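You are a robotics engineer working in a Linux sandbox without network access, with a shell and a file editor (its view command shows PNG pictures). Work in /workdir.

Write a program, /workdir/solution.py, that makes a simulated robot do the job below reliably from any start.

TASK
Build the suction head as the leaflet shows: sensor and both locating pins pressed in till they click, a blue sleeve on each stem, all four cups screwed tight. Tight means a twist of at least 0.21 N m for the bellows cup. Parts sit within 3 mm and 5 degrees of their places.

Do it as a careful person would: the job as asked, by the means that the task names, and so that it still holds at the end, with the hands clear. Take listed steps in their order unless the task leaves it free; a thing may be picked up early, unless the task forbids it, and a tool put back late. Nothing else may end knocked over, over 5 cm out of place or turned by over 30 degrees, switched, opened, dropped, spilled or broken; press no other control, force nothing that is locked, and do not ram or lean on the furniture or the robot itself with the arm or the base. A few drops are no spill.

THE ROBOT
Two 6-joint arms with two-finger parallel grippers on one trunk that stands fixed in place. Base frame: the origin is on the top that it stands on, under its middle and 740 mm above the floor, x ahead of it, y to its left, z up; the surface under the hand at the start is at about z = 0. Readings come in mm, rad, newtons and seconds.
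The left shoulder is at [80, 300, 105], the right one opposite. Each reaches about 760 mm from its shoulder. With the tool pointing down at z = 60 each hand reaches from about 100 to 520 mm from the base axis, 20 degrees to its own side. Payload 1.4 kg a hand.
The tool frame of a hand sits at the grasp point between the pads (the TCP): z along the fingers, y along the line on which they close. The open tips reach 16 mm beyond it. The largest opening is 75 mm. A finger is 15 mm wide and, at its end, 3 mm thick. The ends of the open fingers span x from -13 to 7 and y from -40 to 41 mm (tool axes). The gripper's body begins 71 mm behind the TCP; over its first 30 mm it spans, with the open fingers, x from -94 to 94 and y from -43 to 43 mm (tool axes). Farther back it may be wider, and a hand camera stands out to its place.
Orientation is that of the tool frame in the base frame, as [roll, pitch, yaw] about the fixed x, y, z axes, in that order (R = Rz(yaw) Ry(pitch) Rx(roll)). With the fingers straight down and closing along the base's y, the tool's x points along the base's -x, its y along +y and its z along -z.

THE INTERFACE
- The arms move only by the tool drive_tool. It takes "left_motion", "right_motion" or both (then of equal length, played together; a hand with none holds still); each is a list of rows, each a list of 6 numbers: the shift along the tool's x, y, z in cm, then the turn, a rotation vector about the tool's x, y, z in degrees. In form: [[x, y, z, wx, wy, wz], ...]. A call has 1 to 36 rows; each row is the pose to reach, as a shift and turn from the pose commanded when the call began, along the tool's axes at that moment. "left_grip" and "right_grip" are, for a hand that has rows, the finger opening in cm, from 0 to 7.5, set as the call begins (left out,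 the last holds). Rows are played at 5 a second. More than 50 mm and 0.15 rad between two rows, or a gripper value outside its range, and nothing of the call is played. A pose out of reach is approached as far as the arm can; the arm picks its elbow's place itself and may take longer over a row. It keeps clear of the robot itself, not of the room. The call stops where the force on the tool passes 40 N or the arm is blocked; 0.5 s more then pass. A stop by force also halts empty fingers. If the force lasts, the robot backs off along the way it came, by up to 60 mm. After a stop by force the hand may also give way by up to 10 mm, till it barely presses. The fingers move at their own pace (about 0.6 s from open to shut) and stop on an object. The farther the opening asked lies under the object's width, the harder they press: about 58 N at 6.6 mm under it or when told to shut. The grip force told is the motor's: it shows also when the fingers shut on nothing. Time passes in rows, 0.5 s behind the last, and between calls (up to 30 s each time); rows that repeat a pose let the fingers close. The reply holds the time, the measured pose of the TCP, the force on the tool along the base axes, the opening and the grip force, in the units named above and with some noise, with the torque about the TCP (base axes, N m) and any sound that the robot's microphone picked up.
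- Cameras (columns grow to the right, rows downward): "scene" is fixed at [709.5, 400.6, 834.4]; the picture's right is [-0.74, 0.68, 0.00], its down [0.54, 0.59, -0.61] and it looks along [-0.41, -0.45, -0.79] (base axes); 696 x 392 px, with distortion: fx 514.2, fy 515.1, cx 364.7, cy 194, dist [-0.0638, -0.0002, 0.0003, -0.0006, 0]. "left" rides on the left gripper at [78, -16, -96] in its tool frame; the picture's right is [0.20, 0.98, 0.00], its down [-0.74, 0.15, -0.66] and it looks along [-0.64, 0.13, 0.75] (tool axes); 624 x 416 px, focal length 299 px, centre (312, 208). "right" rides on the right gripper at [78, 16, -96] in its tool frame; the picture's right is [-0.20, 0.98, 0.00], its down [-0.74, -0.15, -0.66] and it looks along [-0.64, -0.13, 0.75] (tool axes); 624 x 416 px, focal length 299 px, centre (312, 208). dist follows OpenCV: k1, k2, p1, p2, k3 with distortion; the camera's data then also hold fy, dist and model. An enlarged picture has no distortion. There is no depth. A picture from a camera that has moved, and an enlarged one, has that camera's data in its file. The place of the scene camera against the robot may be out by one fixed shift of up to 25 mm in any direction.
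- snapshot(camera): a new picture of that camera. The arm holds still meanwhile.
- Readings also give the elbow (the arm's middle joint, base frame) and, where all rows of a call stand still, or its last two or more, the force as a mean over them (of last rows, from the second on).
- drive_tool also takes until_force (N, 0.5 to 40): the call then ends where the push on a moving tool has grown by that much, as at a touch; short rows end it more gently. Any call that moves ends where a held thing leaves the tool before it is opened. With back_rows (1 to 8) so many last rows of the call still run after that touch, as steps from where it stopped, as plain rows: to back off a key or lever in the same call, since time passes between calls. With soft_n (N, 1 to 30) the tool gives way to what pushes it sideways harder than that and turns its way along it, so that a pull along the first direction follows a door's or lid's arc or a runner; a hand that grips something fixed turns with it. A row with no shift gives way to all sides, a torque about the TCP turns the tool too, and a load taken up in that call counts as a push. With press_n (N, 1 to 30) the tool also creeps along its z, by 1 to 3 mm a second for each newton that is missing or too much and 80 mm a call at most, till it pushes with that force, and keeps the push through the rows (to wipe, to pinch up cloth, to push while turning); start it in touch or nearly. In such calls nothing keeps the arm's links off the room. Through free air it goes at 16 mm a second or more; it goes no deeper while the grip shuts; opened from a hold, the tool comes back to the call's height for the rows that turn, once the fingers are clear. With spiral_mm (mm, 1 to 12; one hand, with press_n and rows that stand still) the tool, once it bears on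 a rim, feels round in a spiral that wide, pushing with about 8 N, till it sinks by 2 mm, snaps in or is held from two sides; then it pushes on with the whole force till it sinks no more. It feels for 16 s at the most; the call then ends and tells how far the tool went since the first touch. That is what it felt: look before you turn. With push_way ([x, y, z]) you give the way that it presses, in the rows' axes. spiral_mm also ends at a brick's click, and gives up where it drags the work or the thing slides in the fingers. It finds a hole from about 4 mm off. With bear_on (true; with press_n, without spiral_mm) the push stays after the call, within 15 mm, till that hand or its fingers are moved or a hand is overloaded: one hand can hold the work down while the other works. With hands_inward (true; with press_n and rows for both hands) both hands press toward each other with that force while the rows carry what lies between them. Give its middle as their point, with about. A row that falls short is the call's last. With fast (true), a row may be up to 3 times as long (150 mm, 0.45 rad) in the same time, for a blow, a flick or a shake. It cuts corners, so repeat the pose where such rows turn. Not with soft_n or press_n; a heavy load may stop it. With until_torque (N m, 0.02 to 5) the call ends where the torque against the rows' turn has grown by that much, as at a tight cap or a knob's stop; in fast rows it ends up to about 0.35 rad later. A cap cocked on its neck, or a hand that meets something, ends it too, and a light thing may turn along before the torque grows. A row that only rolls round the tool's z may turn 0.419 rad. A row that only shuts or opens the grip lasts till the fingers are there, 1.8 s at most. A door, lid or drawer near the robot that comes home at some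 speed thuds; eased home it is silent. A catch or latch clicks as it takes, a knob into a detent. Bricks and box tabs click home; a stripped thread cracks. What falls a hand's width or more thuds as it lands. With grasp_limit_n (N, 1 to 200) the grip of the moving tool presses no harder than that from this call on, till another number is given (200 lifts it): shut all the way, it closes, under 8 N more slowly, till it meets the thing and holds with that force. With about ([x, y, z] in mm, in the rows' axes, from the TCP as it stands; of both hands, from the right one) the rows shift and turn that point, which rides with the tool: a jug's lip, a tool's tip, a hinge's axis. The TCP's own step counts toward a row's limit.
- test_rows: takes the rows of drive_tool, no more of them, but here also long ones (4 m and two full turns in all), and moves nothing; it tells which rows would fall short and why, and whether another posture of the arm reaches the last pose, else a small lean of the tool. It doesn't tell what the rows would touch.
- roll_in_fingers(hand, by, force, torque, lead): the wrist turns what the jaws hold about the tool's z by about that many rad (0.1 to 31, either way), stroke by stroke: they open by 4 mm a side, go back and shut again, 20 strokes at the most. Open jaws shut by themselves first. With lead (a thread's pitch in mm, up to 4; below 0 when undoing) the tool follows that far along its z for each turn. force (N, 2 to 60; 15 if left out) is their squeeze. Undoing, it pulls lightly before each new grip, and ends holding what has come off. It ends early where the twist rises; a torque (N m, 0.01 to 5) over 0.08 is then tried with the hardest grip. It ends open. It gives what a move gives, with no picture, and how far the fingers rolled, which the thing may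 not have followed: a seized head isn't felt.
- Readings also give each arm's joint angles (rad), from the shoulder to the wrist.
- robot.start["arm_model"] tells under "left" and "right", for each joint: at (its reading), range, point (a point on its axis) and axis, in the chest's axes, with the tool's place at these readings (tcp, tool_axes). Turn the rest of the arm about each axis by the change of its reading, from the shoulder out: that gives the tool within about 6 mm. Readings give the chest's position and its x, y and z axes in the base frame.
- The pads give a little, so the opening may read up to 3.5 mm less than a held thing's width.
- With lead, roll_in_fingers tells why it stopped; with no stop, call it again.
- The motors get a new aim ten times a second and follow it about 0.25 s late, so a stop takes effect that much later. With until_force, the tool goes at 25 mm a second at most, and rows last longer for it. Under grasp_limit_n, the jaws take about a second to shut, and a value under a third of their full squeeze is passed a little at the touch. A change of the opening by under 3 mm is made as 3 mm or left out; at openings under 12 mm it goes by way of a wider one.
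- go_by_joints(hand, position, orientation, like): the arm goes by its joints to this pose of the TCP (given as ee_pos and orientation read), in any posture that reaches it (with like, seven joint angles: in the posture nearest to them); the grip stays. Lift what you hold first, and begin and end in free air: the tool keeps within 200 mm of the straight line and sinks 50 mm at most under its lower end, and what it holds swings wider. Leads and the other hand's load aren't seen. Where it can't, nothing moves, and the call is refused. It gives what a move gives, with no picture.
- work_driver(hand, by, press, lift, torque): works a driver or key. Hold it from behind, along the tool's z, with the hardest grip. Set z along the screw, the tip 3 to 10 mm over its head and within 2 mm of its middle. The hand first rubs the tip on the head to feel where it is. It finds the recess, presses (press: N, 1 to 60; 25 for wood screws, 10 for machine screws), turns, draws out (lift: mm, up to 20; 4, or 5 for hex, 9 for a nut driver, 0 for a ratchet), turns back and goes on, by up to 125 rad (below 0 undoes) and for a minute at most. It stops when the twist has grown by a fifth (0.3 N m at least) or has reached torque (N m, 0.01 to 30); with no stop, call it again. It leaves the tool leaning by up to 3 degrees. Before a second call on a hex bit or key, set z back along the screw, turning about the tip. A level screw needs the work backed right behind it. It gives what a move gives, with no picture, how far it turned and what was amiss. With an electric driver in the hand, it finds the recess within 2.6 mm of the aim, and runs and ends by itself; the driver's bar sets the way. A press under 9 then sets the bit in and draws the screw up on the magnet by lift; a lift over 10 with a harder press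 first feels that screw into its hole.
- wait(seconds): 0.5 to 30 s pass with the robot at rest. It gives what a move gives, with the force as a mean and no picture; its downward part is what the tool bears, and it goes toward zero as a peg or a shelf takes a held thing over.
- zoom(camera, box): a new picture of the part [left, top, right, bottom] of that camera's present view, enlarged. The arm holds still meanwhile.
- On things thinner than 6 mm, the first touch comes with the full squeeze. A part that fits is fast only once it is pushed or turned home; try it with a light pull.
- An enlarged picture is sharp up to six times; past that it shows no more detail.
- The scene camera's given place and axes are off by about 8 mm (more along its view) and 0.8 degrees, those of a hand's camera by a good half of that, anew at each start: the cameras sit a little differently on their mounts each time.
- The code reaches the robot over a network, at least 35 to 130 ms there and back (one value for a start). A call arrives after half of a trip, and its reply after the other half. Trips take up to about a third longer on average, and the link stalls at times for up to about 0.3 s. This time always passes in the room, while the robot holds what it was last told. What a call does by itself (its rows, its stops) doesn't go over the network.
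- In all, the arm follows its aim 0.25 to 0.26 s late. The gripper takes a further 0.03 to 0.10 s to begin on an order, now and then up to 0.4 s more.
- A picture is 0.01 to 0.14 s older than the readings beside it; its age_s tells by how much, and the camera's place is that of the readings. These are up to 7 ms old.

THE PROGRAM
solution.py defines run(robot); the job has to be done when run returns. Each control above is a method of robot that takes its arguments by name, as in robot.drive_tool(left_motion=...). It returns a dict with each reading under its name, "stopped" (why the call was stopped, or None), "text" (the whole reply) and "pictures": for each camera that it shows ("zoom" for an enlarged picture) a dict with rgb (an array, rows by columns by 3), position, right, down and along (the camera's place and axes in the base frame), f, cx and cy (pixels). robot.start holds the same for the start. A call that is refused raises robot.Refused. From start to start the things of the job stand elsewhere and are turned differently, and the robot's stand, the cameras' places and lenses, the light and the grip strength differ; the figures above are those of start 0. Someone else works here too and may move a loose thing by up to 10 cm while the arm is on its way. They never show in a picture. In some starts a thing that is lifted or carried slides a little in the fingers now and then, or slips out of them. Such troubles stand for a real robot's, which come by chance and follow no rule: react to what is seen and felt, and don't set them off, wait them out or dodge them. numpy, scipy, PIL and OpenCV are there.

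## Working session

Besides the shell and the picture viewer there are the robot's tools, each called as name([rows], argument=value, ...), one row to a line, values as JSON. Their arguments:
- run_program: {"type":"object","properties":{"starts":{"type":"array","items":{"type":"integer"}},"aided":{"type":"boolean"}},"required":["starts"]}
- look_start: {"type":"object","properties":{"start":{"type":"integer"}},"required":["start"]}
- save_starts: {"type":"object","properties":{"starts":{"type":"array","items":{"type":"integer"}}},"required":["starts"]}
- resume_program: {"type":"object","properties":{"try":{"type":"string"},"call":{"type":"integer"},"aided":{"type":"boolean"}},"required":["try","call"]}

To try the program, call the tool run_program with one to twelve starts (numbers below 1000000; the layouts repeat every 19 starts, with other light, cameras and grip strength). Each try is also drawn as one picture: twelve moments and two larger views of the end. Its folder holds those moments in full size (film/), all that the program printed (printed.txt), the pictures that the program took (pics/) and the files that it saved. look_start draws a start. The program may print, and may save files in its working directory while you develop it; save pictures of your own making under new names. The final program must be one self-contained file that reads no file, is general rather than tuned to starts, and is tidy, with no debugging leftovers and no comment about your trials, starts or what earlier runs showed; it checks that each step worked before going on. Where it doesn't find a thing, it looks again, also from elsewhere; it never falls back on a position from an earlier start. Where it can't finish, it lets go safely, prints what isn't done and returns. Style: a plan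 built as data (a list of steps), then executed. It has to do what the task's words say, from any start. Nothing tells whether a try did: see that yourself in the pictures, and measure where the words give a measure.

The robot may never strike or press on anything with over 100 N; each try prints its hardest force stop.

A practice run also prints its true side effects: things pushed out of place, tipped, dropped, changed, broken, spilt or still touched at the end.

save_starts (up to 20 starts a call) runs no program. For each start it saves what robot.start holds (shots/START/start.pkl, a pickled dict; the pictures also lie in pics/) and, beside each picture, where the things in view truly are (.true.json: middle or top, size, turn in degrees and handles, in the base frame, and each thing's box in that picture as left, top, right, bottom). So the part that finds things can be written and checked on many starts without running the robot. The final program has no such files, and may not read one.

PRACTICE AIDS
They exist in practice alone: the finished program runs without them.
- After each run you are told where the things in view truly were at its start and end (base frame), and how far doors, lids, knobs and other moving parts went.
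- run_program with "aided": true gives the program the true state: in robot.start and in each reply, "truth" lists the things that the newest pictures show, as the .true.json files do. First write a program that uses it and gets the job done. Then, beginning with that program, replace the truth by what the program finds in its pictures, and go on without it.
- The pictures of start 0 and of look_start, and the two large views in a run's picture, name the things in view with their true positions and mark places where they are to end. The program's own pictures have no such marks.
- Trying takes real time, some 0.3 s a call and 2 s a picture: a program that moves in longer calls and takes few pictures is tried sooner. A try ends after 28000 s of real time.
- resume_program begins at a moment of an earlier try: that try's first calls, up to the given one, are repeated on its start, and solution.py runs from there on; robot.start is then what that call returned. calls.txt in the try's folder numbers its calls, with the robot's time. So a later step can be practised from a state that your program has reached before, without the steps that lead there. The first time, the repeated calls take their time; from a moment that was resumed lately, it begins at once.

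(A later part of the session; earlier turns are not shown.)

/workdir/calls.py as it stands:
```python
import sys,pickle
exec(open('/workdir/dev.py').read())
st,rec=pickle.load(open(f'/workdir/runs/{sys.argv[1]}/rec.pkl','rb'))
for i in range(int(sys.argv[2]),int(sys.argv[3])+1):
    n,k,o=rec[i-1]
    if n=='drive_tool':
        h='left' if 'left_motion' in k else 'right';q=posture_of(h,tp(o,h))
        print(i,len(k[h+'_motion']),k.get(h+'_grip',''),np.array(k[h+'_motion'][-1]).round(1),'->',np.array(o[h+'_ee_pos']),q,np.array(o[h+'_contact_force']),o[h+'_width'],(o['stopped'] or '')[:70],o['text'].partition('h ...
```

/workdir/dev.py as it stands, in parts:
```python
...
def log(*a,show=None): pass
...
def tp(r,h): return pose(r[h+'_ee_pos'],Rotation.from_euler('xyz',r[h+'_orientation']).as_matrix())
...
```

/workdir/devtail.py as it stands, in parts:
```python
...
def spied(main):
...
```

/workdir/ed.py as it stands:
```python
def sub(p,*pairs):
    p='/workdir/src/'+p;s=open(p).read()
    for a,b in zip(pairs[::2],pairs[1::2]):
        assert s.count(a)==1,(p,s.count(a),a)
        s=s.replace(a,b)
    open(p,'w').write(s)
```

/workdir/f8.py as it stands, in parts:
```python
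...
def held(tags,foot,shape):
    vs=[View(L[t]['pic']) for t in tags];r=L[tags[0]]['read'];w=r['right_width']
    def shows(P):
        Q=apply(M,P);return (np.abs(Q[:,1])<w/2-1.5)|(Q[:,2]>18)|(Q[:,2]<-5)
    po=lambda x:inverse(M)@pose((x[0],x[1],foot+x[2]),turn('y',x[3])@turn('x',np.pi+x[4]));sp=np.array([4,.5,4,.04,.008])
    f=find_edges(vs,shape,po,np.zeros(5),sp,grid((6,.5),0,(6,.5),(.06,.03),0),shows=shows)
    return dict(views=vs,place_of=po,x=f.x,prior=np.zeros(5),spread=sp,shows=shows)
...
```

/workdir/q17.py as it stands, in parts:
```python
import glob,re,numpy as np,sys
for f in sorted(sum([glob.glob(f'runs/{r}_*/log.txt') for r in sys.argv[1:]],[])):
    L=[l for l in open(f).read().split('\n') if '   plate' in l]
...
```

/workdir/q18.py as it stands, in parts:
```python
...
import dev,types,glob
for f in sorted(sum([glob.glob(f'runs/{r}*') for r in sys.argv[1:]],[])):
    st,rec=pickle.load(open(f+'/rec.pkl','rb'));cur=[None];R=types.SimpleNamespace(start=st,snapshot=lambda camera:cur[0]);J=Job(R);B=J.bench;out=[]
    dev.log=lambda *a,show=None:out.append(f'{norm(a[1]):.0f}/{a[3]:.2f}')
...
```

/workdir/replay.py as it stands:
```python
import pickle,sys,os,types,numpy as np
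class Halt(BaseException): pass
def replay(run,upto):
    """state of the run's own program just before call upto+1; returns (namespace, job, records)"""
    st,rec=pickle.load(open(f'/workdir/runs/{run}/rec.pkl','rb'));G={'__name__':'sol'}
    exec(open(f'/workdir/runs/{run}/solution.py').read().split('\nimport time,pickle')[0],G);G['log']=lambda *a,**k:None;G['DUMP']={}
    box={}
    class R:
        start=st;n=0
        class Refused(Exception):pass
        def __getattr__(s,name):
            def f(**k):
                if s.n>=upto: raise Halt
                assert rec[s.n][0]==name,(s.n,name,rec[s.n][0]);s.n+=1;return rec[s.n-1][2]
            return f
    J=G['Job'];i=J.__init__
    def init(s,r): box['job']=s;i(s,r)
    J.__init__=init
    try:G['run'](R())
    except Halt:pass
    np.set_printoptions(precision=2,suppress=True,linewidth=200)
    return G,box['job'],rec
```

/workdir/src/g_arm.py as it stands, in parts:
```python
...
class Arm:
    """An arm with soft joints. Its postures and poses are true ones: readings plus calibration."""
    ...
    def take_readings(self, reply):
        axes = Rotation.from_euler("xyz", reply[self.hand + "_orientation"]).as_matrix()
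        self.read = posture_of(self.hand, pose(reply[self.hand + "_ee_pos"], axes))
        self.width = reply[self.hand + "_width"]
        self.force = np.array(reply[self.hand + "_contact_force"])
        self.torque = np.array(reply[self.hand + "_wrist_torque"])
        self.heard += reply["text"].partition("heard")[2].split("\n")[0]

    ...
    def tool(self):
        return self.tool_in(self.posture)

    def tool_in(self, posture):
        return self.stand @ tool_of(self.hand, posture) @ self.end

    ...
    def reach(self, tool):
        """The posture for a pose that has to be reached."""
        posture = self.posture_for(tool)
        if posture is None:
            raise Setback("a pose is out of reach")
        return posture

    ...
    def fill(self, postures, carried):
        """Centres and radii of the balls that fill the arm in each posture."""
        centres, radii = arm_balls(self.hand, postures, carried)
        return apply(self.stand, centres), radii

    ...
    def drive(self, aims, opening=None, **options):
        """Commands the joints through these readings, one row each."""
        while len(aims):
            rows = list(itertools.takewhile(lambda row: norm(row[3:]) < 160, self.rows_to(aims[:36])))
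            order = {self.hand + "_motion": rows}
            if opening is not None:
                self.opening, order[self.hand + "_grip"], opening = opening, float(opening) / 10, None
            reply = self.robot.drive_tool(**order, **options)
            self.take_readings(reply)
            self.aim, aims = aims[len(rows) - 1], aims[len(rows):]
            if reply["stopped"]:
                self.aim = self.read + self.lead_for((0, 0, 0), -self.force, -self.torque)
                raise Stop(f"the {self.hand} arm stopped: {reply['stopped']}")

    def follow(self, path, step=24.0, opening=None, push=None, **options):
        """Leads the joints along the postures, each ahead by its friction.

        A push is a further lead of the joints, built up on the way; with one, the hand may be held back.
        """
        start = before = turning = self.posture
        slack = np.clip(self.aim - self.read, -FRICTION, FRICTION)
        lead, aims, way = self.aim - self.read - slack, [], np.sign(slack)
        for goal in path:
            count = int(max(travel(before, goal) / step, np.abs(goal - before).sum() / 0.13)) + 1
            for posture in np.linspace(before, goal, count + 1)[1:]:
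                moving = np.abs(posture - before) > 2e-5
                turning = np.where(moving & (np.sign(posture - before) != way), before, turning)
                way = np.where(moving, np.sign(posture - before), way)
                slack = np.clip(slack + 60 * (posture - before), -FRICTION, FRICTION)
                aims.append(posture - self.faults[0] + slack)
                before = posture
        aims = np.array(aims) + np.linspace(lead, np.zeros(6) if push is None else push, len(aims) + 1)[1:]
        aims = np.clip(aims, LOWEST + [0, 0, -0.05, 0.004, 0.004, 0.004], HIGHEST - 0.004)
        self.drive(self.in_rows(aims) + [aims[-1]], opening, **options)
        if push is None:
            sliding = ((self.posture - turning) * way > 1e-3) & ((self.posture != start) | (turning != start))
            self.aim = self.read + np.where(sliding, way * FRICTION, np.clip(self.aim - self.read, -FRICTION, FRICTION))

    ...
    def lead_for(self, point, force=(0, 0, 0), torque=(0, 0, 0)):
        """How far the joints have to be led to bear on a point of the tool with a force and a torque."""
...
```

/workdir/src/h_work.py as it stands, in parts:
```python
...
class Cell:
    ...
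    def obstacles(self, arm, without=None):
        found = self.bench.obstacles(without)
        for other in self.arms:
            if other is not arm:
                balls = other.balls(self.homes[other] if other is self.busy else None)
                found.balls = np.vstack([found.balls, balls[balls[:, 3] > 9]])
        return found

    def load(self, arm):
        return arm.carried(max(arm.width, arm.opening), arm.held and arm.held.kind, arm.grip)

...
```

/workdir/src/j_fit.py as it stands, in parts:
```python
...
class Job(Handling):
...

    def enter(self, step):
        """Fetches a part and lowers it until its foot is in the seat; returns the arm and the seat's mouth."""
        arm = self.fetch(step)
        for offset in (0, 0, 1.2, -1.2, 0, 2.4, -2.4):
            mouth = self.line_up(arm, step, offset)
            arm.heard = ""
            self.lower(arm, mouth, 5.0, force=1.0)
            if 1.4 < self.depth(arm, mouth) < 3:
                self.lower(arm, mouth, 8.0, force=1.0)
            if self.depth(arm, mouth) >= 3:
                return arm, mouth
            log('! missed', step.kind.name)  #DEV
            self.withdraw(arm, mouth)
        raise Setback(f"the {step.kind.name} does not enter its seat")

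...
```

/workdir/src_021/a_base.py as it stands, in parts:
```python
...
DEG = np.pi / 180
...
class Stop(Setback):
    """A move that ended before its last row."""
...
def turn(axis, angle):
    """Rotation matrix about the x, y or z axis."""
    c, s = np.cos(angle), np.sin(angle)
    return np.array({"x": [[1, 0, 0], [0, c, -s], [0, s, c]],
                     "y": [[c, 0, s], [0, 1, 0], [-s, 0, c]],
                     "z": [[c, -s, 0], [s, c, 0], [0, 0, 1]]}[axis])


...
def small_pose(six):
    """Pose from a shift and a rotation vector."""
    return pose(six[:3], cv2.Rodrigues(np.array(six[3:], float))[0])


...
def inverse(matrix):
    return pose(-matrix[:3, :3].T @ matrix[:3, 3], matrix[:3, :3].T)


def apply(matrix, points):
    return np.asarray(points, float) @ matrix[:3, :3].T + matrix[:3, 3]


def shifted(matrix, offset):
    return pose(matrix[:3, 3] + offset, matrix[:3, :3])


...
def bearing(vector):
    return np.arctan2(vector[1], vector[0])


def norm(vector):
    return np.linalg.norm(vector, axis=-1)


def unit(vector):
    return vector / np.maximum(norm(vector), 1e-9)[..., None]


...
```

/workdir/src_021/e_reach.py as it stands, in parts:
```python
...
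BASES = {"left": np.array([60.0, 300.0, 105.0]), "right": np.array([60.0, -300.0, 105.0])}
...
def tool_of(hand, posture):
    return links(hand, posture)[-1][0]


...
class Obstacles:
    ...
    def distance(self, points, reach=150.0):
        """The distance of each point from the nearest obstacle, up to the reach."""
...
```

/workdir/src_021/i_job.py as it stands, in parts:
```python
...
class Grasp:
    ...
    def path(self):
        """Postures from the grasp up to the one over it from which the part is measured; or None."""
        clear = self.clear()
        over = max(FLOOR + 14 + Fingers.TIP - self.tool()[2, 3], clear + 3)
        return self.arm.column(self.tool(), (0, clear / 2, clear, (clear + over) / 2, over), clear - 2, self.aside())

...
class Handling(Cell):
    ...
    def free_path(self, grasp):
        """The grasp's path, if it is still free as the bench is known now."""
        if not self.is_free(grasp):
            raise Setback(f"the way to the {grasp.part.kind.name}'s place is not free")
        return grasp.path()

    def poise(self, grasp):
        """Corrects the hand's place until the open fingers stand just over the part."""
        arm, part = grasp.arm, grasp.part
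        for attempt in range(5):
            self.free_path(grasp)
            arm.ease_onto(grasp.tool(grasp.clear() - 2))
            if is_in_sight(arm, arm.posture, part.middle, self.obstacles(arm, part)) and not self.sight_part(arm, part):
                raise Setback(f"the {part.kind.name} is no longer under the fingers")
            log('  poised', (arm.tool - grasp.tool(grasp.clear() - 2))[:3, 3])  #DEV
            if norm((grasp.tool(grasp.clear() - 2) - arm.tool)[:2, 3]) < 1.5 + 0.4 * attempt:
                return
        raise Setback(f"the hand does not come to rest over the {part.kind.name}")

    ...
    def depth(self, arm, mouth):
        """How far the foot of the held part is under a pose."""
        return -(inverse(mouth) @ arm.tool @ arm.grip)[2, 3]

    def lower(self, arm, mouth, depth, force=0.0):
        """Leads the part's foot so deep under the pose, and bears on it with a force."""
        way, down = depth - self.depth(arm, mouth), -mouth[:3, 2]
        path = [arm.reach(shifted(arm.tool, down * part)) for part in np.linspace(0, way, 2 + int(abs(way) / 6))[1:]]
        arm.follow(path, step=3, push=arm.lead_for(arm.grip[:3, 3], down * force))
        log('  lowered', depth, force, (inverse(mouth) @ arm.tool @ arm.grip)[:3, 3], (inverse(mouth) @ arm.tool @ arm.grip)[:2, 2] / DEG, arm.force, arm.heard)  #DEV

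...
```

```bash
cd /workdir && python calls.py 021_start33 305 316; cat > q19.py <<'EOF'
from replay import *
run=sys.argv[1]
for n in map(int,sys.argv[2:]):
    G,J,rec=replay(run,n);a=J.busy;B=J.bench;globals().update({k:G[k] for k in('apply','inverse','norm')})
    ob=J.obstacles(a);c,R=a.fill(a.posture,J.load(a));d=ob.distance(c[0])-R;print(n,'tool',a.tool[:3,3],'plate coords',apply(inverse(B.plate),a.tool[:3,3]))
    for j in d.argsort()[:6]: print('  gap',d[j].round(1),'r',R[j],'tool',apply(inverse(a.tool),c[0,j]).round(),'plate',apply(inverse(B.plate),c[0,j]).round())
    print({(k[0].name,k[1]):v for k,v in B.built.items()})
EOF
python q19.py 021_start33 301 311; ls runs/021_start33/pics | sed -n '150,175p' | tr '\n' ' '
```

```text
306 2  [ 0.   0.  -0.1  0.  -0.  -0. ] -> [ 263.9 -201.2   88.6] [ 0.08 -0.37  2.34  1.07  0.26 -1.92] [ 0.8 -0.3 -0.7] 29.7  
307 3 2.9 [-0.3 -0.2  0.3  2.1 -3.6  1.1] -> [ 262.2 -203.3   86.2] [ 0.11 -0.34  2.31  1.11  0.21 -1.95] [-0.5 -0.3  0.1] 29.7  
311 17  [-1.  -0.3  4.7 -0.   0.8 -0.7] -> [ 258.9 -202.7   41.8] [ 0.1  -0.3   2.47  0.9   0.22 -1.93] [ 0.  -0.7  1. ] 29.7  
312 4  [ 0.   0.2  0.3 -0.3  0.1  0.6] -> [ 261.8 -202.7   38.9] [ 0.1  -0.29  2.48  0.88  0.22 -1.95] [ 0.  -0.2  0.2] 29.7  
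315 9  [-0.4 -0.   1.9 -0.  -0.  -0.1] -> [ 261.7 -202.9   18.6] [ 0.1  -0.25  2.54  0.78  0.22 -1.94] [ 0.7 -0.9  1. ] 29.7  
316 3 0.0 [0. 0. 0. 0. 0. 0.] -> [ 261.8 -202.5   18.3] [ 0.1  -0.25  2.54  0.78  0.22 -1.95] [-0.3  1.   1.9] 19.5  
301 tool [ 261.98 -203.73   67.96] plate coords [-60.3  -76.17   9.96]
  gap -47.9 r 42.0 tool [-140. -129.    0.] plate [-106. -257.  -31.]
  gap 0.6 r 1.5 tool [ 6. 16. 15.] plate [-51. -60.  -2.]
  gap 1.9 r 2.0 tool [ 5. 17.  8.] plate [-49. -62.   4.]
  gap 7.6 r 2.75 tool [ 4. 17.  1.] plate [-47. -64.  10.]
  gap 8.1 r 2.0 tool [-2. 17.  8.] plate [-46. -68.   2.]
  gap 8.5 r 1.5 tool [-4. 16. 15.] plate [-46. -68.  -5.]
{('sensor', (0, 0)): -12, ('locating pin', (0, -42)): -12, ('locating pin', (0, 42)): -12, ('sleeve', (-68, -36)): 0, ('sleeve', (-68, 36)): 0, ('sleeve', (68, -36)): 0}
311 tool [ 258.27 -204.9    43.75] plate coords [-62.11 -79.62 -14.25]
  gap -50.8 r 42.0 tool [-133. -129.  -15.] plate [-108. -258.  -32.]
  gap 5.4 r 2.0 tool [ 5. 17.  8.] plate [-51. -65. -21.]
  gap 5.5 r 1.5 tool [ 6. 16. 14.] plate [-52. -64. -27.]
  gap 6.4 r 2.75 tool [ 4. 18.  1.] plate [-49. -67. -14.]
  gap 6.7 r 1.5 tool [-4. 16. 14.] plate [-48. -72. -29.]
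  gap 7.7 r 3.25 tool [ 4. 18. -7.] plate [-47. -69.  -7.]
{('sensor', (0, 0)): -12, ('locating pin', (0, -42)): -12, ('locating pin', (0, 42)): -12, ('sleeve', (-68, -36)): 0, ('sleeve', (-68, 36)): 0, ('sleeve', (68, -36)): 0}
204_right.png 205_zoom.json 205_zoom.png 213_right.json 213_right.png 214_zoom.json 214_zoom.png 217_right.json 217_right.png 218_zoom.json 218_zoom.png 221_right.json 221_right.png 222_zoom.json 222_zoom.png 226_right.json 226_right.png 227_zoom.json 227_zoom.png 230_right.json 230_right.png 231_zoom.json 231_zoom.png 234_right.json 234_right.png 235_zoom.json 
```

```bash
cd /workdir && python - <<'EOF'
from ed import sub
sub('g_arm.py','''        if push is None:
            sliding = ''','''        if push is None and norm(self.force) > 12 and norm((self.tool - self.tool_in(path[-1]))[:3, 3]) > 8:
            raise Stop(f"something holds the {self.hand} hand back")
        if push is None:
            sliding = ''')
sub('i_job.py','''        arm, part = grasp.arm, grasp.part
        for attempt in range(5):
            self.free_path(grasp)
''','''        arm, part = grasp.arm, grasp.part
        arm.follow(self.free_path(grasp)[:1:-1], step=8)
        for attempt in range(5):
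            self.free_path(grasp)
''')
EOF
cat > q20.py <<'EOF'
from dev import *
import glob
out=[]
for f in sorted(sum([glob.glob(f'runs/{r}*') for r in sys.argv[1:]],[])):
    st,rec=pickle.load(open(f+'/rec.pkl','rb'));C={h:tp(st,h) for h in BASES};L={}
    for l in open(f+'/log.txt'):
        if l.startswith('['): L.setdefault(int(l[1:l.index(']')]),l.strip()[:60])
    for i,(n,k,o) in enumerate(rec,1):
        if n!='drive_tool':continue
        for h in BASES:
            if h+'_motion' in k:
                r=np.array(k[h+'_motion']);C[h]=C[h]@small_pose(r[-1]*np.repeat([10,DEG],3)) if not o['stopped'] else tp(o,h)
                e=norm((C[h]-tp(o,h))[:3,3]);F=norm(np.array(o[h+'_contact_force']))
                if (F>8 or e>12) and 'lowered' not in L.get(i,''): out.append((f[5:],i,len(r),round(e),round(F),L.get(i,'')))
print(len(out))
for e in sorted(out,key=lambda e:-e[4])[:40]:print(*e)
EOF
python q20.py 021
```

```text
26
021_start33 301 18 27 28 
021_start19 479 2 12 6 [479]   snug 53.85 56.69 0.29 [5.1 1.3 2. ]
021_start22 526 3 20 6 [526]   snug 101.82 105.61 0.63 [-4.6 -0.2 -4.2]
021_start23 69 5 15 6 
021_start23 70 3 15 6 
021_start29 706 3 18 6 [706]   snug 48.58 52.28 0.41 [ 4.6 -0.7  3.3]
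021_start22 703 3 14 5 [703]   snug 136.26 141.34 0.70 [ 0.3 -4.9  0.2]
021_start29 707 3 18 5 [707]   snug 44.58 49.24 0.53 [ 3.9 -1.   2.9]
021_start23 533 2 14 4 
021_start23 608 2 13 4 [608]   snug 59.43 61.54 0.23 [ 1.4 -3.2  0.4]
021_start29 708 2 19 4 
021_start19 480 3 13 3 [480]   snug 49.85 53.23 0.55 [ 1.2 -2.2 -0.8]
021_start19 481 2 13 3 
021_start22 525 2 21 3 [525]   snug 105.82 109.10 0.57 [ 0.4 -2.6 -0.9]
021_start22 702 2 14 3 [702]   snug 140.26 143.74 0.47 [ 0.2 -3.1  0.7]
021_start22 704 2 18 3 
021_start23 612 3 14 3 [612]   snug 43.43 47.20 0.48 [ 0.2 -3.3  0.3]
021_start23 613 2 14 3 
021_start29 705 2 21 3 [705]   snug 52.58 55.67 0.25 [ 3.  -0.5  1.2]
021_start35 162 19 15 3 
021_start23 532 3 13 2 [532]   snug 41.57 45.95 0.57 [-2.   0.7 -0.1]
021_start29 709 3 13 2 
021_start32 121 12 12 2 
021_start32 122 5 14 2 
021_start22 527 2 20 1 
021_start22 528 3 16 1 
```

```bash
cd /workdir && python - <<'EOF'
from ed import sub
sub('i_job.py','''    def lower(self, arm, mouth, depth, force=0.0):
        """Leads the part's foot so deep under the pose, and bears on it with a force."""
        way, down = depth - self.depth(arm, mouth), -mouth[:3, 2]
        path = [arm.reach(shifted(arm.tool, down * part)) for part in np.linspace(0, way, 2 + int(abs(way) / 6))[1:]]
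        arm.follow(path, step=3, push=arm.lead_for(arm.grip[:3, 3], down * force))
''','''    def lower(self, arm, mouth, depth, force=0.0, aside=np.zeros(3)):
        """Leads the part's foot so deep under the pose and so far aside, and bears on it with a force."""
        down = -mouth[:3, 2]
        way = down * (depth - self.depth(arm, mouth)) + aside
        path = [arm.reach(shifted(arm.tool, way * share)) for share in np.linspace(0, 1, 2 + int(norm(way) / 6))[1:]]
        arm.follow(path, step=3, push=arm.lead_for(arm.grip[:3, 3], down * force + 1.5 * unit(aside)))
''')
sub('j_fit.py','''            self.lower(arm, mouth, 5.0, force=1.0)
            if 1.4 < self.depth(arm, mouth) < 3:
                self.lower(arm, mouth, 8.0, force=1.0)
            if self.depth(arm, mouth) >= 3:
                return arm, mouth
''','''            if self.feel_in(arm, mouth):
                return arm, mouth
''','''    def enter(self, step):
''','''    def feel_in(self, arm, mouth):
        """Lowers the part, and draws it about if it stands on the seat's rim; tells whether it went in."""
        self.lower(arm, mouth, 5.0, force=1.0)
        inward = bearing((mouth - arm.tool @ arm.grip)[:3, 3])
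        for angle in inward + np.array([0, 120, -120]) * DEG:
            if self.depth(arm, mouth) < 2.3:
                aside = (mouth - arm.tool @ arm.grip)[:3, 3] * (1, 1, 0) + 1.2 * turn("z", angle)[:, 0]
                self.lower(arm, mouth, 5.0, aside=aside)
        if 1.4 < self.depth(arm, mouth) < 3:
            self.lower(arm, mouth, 8.0, force=1.0)
        return self.depth(arm, mouth) >= 3

    def enter(self, step):
''')
EOF
printf 'QUIET[0]=True\ndel PLAN[2:]\n' > dv2.py; python build.py dv2.py
```

```text
(no output)
```

run_program(starts=[29,35,21,16,5,36])

```text
start 29: the program ran to its end; ended at 116 s after 64 calls; force stops 0; side effects: none; picture: runs/022_start29/film.png
truly, at the start (base frame, mm): spacer sleeve middle [165.0, -223.0, 11.0], turned -25.0 degrees; spacer sleeve middle [251.0, -133.0, 11.0], turned -75.0 degrees; spacer sleeve middle [312.0, -317.0, 11.0], turned -71.0 degrees; spacer sleeve middle [430.0, -352.0, 11.0], turned -41.0 degrees; bellows cup middle [136.0, -69.0, 19.0], turned -113.0 degrees; bellows cup middle [69.0, -83.0, 19.0], turned -149.0 degrees; bellows cup middle [508.0, -450.0, 19.0], turned -113.0 degrees; bellows cup middle [572.0, -415.0, 19.0], turned -135.0 degrees; locating pin middle [509.0, -213.0, 37.0], turned -148.0 degrees; locating pin middle [567.0, -306.0, 37.0], turned -148.0 degrees; part sensor middle [538.0, -259.0, 36.0], turned -148.0 degrees; leaflet middle [535.0, 23.0, 133.0], turned -45.0 degrees
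truly, at the end (base frame, mm): spacer sleeve middle [165.0, -223.0, 11.0], turned -25.0 degrees; spacer sleeve middle [251.0, -133.0, 11.0], turned -75.0 degrees; spacer sleeve middle [312.0, -317.0, 11.0], turned -71.0 degrees; spacer sleeve middle [430.0, -352.0, 11.0], turned -41.0 degrees; bellows cup middle [136.0, -69.0, 19.0], turned -113.0 degrees; bellows cup middle [69.0, -83.0, 19.0], turned -149.0 degrees; bellows cup middle [572.0, -415.0, 19.0], turned -135.0 degrees; locating pin middle [509.0, -213.0, 37.0], turned -148.0 degrees; locating pin middle [567.0, -306.0, 37.0], turned -148.0 degrees; part sensor middle [359.0, -192.0, 74.0], turned -136.0 degrees; leaflet middle [535.0, 23.0, 133.0], turned -45.0 degrees
! other grasp 20 heading 5 slant 0 cost 8.57
The suction head is built.

start 35: the program ran to its end; ended at 144 s after 80 calls; force stops 0; side effects: none; picture: runs/022_start35/film.png
truly, at the start (base frame, mm): spacer sleeve middle [218.0, -185.0, 11.0], turned -41.0 degrees; spacer sleeve middle [156.0, -136.0, 11.0], turned -82.0 degrees; spacer sleeve middle [329.0, -302.0, 11.0], turned -56.0 degrees; spacer sleeve middle [368.0, -341.0, 11.0], turned -34.0 degrees; bellows cup middle [169.0, 20.0, 19.0], turned -126.0 degrees; bellows cup middle [425.0, -510.0, 19.0], turned -168.0 degrees; bellows cup middle [509.0, -383.0, 19.0], turned -165.0 degrees; locating pin middle [553.0, -318.0, 37.0], turned -132.0 degrees; locating pin middle [635.0, -391.0, 37.0], turned -132.0 degrees; part sensor middle [594.0, -354.0, 36.0], turned -132.0 degrees; leaflet middle [456.0, -16.0, 133.0], turned -57.0 degrees
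truly, at the end (base frame, mm): spacer sleeve middle [218.0, -185.0, 11.0], turned -41.0 degrees; spacer sleeve middle [329.0, -302.0, 11.0], turned -56.0 degrees; spacer sleeve middle [368.0, -341.0, 11.0], turned -34.0 degrees; bellows cup middle [169.0, 20.0, 19.0], turned -126.0 degrees; bellows cup middle [425.0, -510.0, 19.0], turned -168.0 degrees; bellows cup middle [509.0, -383.0, 19.0], turned -165.0 degrees; locating pin middle [553.0, -318.0, 37.0], turned -132.0 degrees; locating pin middle [635.0, -391.0, 37.0], turned -132.0 degrees; part sensor middle [359.0, -192.0, 74.0], turned -89.0 degrees; leaflet middle [456.0, -16.0, 133.0], turned -57.0 degrees
The suction head is built.

start 21: the program ran to its end; ended at 111 s after 61 calls; force stops 0; side effects: none; picture: runs/022_start21/film.png
truly, at the start (base frame, mm): spacer sleeve middle [222.0, -119.0, 11.0], turned -46.0 degrees; spacer sleeve middle [286.0, -8.0, 11.0], turned -46.0 degrees; spacer sleeve middle [368.0, -359.0, 11.0], turned -51.0 degrees; spacer sleeve middle [434.0, -344.0, 11.0], turned -47.0 degrees; bellows cup middle [65.0, -66.0, 19.0], turned -127.0 degrees; bellows cup middle [200.0, 16.0, 19.0], turned -150.0 degrees; bellows cup middle [415.0, -467.0, 19.0], turned -100.0 degrees; bellows cup middle [570.0, -404.0, 19.0], turned -159.0 degrees; locating pin middle [490.0, -239.0, 37.0], turned -133.0 degrees; locating pin middle [570.0, -313.0, 37.0], turned -133.0 degrees; part sensor middle [530.0, -276.0, 36.0], turned -133.0 degrees; leaflet middle [490.0, 12.0, 133.0], turned -49.0 degrees
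truly, at the end (base frame, mm): spacer sleeve middle [222.0, -119.0, 11.0], turned -46.0 degrees; spacer sleeve middle [286.0, -8.0, 11.0], turned -46.0 degrees; spacer sleeve middle [368.0, -359.0, 11.0], turned -51.0 degrees; spacer sleeve middle [434.0, -344.0, 11.0], turned -47.0 degrees; bellows cup middle [65.0, -66.0, 19.0], turned -127.0 degrees; bellows cup middle [200.0, 16.0, 19.0], turned -150.0 degrees; locating pin middle [490.0, -239.0, 37.0], turned -133.0 degrees; locating pin middle [570.0, -313.0, 37.0], turned -133.0 degrees; part sensor middle [359.0, -192.0, 74.0], turned -4.0 degrees; leaflet middle [490.0, 12.0, 133.0], turned -49.0 degrees
The suction head is built.

start 16: the program ran to its end; ended at 118 s after 71 calls; force stops 0; side effects: none; picture: runs/022_start16/film.png
truly, at the start (base frame, mm): spacer sleeve middle [218.0, -185.0, 11.0], turned -41.0 degrees; spacer sleeve middle [156.0, -136.0, 11.0], turned -82.0 degrees; spacer sleeve middle [329.0, -302.0, 11.0], turned -56.0 degrees; spacer sleeve middle [368.0, -341.0, 11.0], turned -34.0 degrees; bellows cup middle [71.0, -103.0, 19.0], turned -111.0 degrees; bellows cup middle [425.0, -510.0, 19.0], turned -168.0 degrees; bellows cup middle [509.0, -383.0, 19.0], turned -165.0 degrees; locating pin middle [553.0, -318.0, 37.0], turned -132.0 degrees; locating pin middle [635.0, -391.0, 37.0], turned -132.0 degrees; part sensor middle [594.0, -354.0, 36.0], turned -132.0 degrees; leaflet middle [456.0, -16.0, 133.0], turned -57.0 degrees
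truly, at the end (base frame, mm): spacer sleeve middle [218.0, -185.0, 11.0], turned -41.0 degrees; spacer sleeve middle [156.0, -136.0, 11.0], turned -82.0 degrees; spacer sleeve middle [329.0, -302.0, 11.0], turned -56.0 degrees; spacer sleeve middle [368.0, -341.0, 11.0], turned -34.0 degrees; bellows cup middle [71.0, -103.0, 19.0], turned -111.0 degrees; bellows cup middle [425.0, -510.0, 19.0], turned -168.0 degrees; bellows cup middle [509.0, -383.0, 19.0], turned -165.0 degrees; locating pin middle [553.0, -318.0, 37.0], turned -132.0 degrees; locating pin middle [635.0, -391.0, 37.0], turned -132.0 degrees; part sensor middle [359.0, -192.0, 74.0], turned -91.0 degrees; leaflet middle [456.0, -16.0, 133.0], turned -57.0 degrees
The suction head is built.

start 5: the program ran to its end; ended at 130 s after 77 calls; force stops 0; side effects: none; picture: runs/022_start5/film.png
truly, at the start (base frame, mm): spacer sleeve middle [115.0, -125.0, 11.0], turned -23.0 degrees; spacer sleeve middle [371.0, -52.0, 11.0], turned -48.0 degrees; spacer sleeve middle [320.0, -431.0, 11.0], turned -51.0 degrees; spacer sleeve middle [441.0, -274.0, 11.0], turned -60.0 degrees; bellows cup middle [52.0, -77.0, 19.0], turned -101.0 degrees; bellows cup middle [311.0, 4.0, 19.0], turned -140.0 degrees; bellows cup middle [381.0, -412.0, 19.0], turned -113.0 degrees; bellows cup middle [474.0, -448.0, 19.0], turned -168.0 degrees; locating pin middle [553.0, -276.0, 37.0], turned -149.0 degrees; locating pin middle [609.0, -371.0, 37.0], turned -149.0 degrees; part sensor middle [581.0, -324.0, 36.0], turned -149.0 degrees; leaflet middle [548.0, -19.0, 133.0], turned -44.0 degrees
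truly, at the end (base frame, mm): spacer sleeve middle [115.0, -125.0, 11.0], turned -23.0 degrees; spacer sleeve middle [371.0, -52.0, 11.0], turned -48.0 degrees; spacer sleeve middle [320.0, -431.0, 11.0], turned -51.0 degrees; spacer sleeve middle [441.0, -274.0, 11.0], turned -60.0 degrees; bellows cup middle [311.0, 4.0, 19.0], turned -140.0 degrees; bellows cup middle [381.0, -412.0, 19.0], turned -113.0 degrees; bellows cup middle [474.0, -448.0, 19.0], turned -168.0 degrees; locating pin middle [553.0, -276.0, 37.0], turned -149.0 degrees; locating pin middle [609.0, -371.0, 37.0], turned -149.0 degrees; part sensor middle [359.0, -192.0, 74.0], turned -148.0 degrees; leaflet middle [548.0, -19.0, 133.0], turned -44.0 degrees
The suction head is built.

start 36: the program ran to its end; ended at 108 s after 59 calls; force stops 0; side effects: none; picture: runs/022_start36/film.png
truly, at the start (base frame, mm): spacer sleeve middle [404.0, 0.0, 11.0], turned -57.0 degrees; spacer sleeve middle [277.0, -118.0, 11.0], turned -121.0 degrees; spacer sleeve middle [229.0, -436.0, 11.0], turned -127.0 degrees; spacer sleeve middle [295.0, -363.0, 11.0], turned -62.0 degrees; bellows cup middle [166.0, -113.0, 19.0], turned -141.0 degrees; bellows cup middle [339.0, 28.0, 19.0], turned -163.0 degrees; bellows cup middle [293.0, -493.0, 19.0], turned 166.0 degrees; bellows cup middle [421.0, -391.0, 19.0], turned 173.0 degrees; locating pin middle [502.0, -442.0, 37.0], turned 173.0 degrees; locating pin middle [489.0, -551.0, 37.0], turned 173.0 degrees; part sensor middle [495.0, -496.0, 36.0], turned 173.0 degrees; pin holder middle [495.0, -496.0, 10.0], turned -97.0 degrees; leaflet middle [582.0, -66.0, 133.0], turned -92.0 degrees
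truly, at the end (base frame, mm): spacer sleeve middle [404.0, 0.0, 11.0], turned -57.0 degrees; spacer sleeve middle [277.0, -118.0, 11.0], turned -121.0 degrees; spacer sleeve middle [229.0, -436.0, 11.0], turned -127.0 degrees; spacer sleeve middle [295.0, -363.0, 11.0], turned -62.0 degrees; bellows cup middle [166.0, -113.0, 19.0], turned -141.0 degrees; bellows cup middle [293.0, -493.0, 19.0], turned 166.0 degrees; bellows cup middle [421.0, -391.0, 19.0], turned 173.0 degrees; locating pin middle [502.0, -442.0, 37.0], turned 173.0 degrees; locating pin middle [489.0, -551.0, 37.0], turned 173.0 degrees; part sensor middle [368.0, -240.0, 74.0], turned -168.0 degrees; pin holder middle [496.0, -496.0, 10.0], turned -97.0 degrees
! slid [-0.06 -0.31 -0.11] [ 0.06 -2.52] 0.50 0.68 #14
The suction head is built.
```

```bash
cd /workdir; for r in runs/022_*; do echo $r; grep -E 'lowered (5|8)|foot' $r/log.txt | cut -c1-110; done
```

```text
runs/022_start16
runs/022_start21
runs/022_start29
runs/022_start35
runs/022_start36
runs/022_start5grep: runs/022_start16/log.txt: No such file or directory
grep: runs/022_start21/log.txt: No such file or directory
grep: runs/022_start29/log.txt: No such file or directory
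grep: runs/022_start35/log.txt: No such file or directory
grep: runs/022_start36/log.txt: No such file or directory
grep: runs/022_start5/log.txt: No such file or directory
```

```bash
cd /workdir && cat build.py; cat dv.py; ls runs/022_start29; tail -5 solution.py; grep -E 'lowered (5|8)|foot' runs/022_start29/printed.txt | head
```

```text
import glob,sys
src=''.join(open(f).read() for f in sorted(glob.glob('/workdir/src/*.py')))
if sys.argv[1:]==['final']: src=''.join(l for l in src.splitlines(True) if '#DEV' not in l)
else: src+=open('/workdir/devtail.py').read()+''.join(open(f).read() for f in sys.argv[1:])
open('/workdir/solution.py','w').write(src)
run=spied(run)
QUIET[0]=True
calls.txt
f001.jpg
f002.jpg
f003.jpg
f004.jpg
f005.jpg
f006.jpg
f007.jpg
f008.jpg
f009.jpg
f010.jpg
f011.jpg
f012.jpg
f013.jpg
f014.jpg
f015.jpg
f016.jpg
f017.jpg
f018.jpg
f019.jpg
film
film.png
pics
printed.txt
solution.py
        print('cpu',round(time.process_time()-t0),'calls',CALLS[0])
        open('log.txt','w').write('\n'.join(LOG));pickle.dump((robot.start,spy.rec),open('rec.pkl','wb'));pickle.dump(DUMP,open('dump.pkl','wb'))
    return run
QUIET[0]=True
del PLAN[2:]
```

```bash
cd /workdir && cat > dv3.py <<'EOF'
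QUIET[0]=True
KINDS=DROPKINDS
_drive=Arm.drive;ST={}
def drive(self,aims,opening=None,**o):
    if 'rng' not in ST:
        ST['rng']=np.random.default_rng(int(abs(self.robot.start['pictures']['scene']['position'][0])*100)+SEED);ST['todo']=list(KINDS);ST['part']=None
    r=ST['rng']
    if self.held is not None and self.held is not ST['part']:
        ST['part']=self.held;ST['left']=None
        if self.held.kind.name in ST['todo']:
            ST['todo'].remove(self.held.kind.name);ST['left']=r.uniform(5,260)
    if self.held is not None and ST.get('left') is not None and opening is None:
        P=np.array([tool_of(self.hand,a)[:3,3] for a in [self.aim]+list(aims)]);d=np.cumsum(norm(np.diff(P,axis=0)))
        near=len(aims)<6 and self.tool[2,3]>75 and ST['left']<1e9 and ST.get('moved',0)>100
        if d[-1]>ST['left'] or near:
            k=min(int(np.searchsorted(d,ST['left'])),len(aims)-1);ST['left']=None;ST['moved']=0
            _drive(self,list(aims[:k+1]));_drive(self,[aims[k]]*3,self.width+8);_drive(self,[aims[k]]*4,0)
            log('! DROP',self.held.kind.name,(self.tool@self.grip)[:3,3].round(),self.width,self.heard)
            raise Stop('dropped')
        ST['left']-=d[-1];ST['moved']=ST.get('moved',0)+d[-1]
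    return _drive(self,aims,opening,**o)
Arm.drive=drive
run=spied(run)
EOF
printf 'DROPKINDS=["sensor","locating pin"];SEED=0\ndel PLAN[4:]\n' > dv4.py; python build.py dv4.py dv3.py
```

```text
(no output)
```

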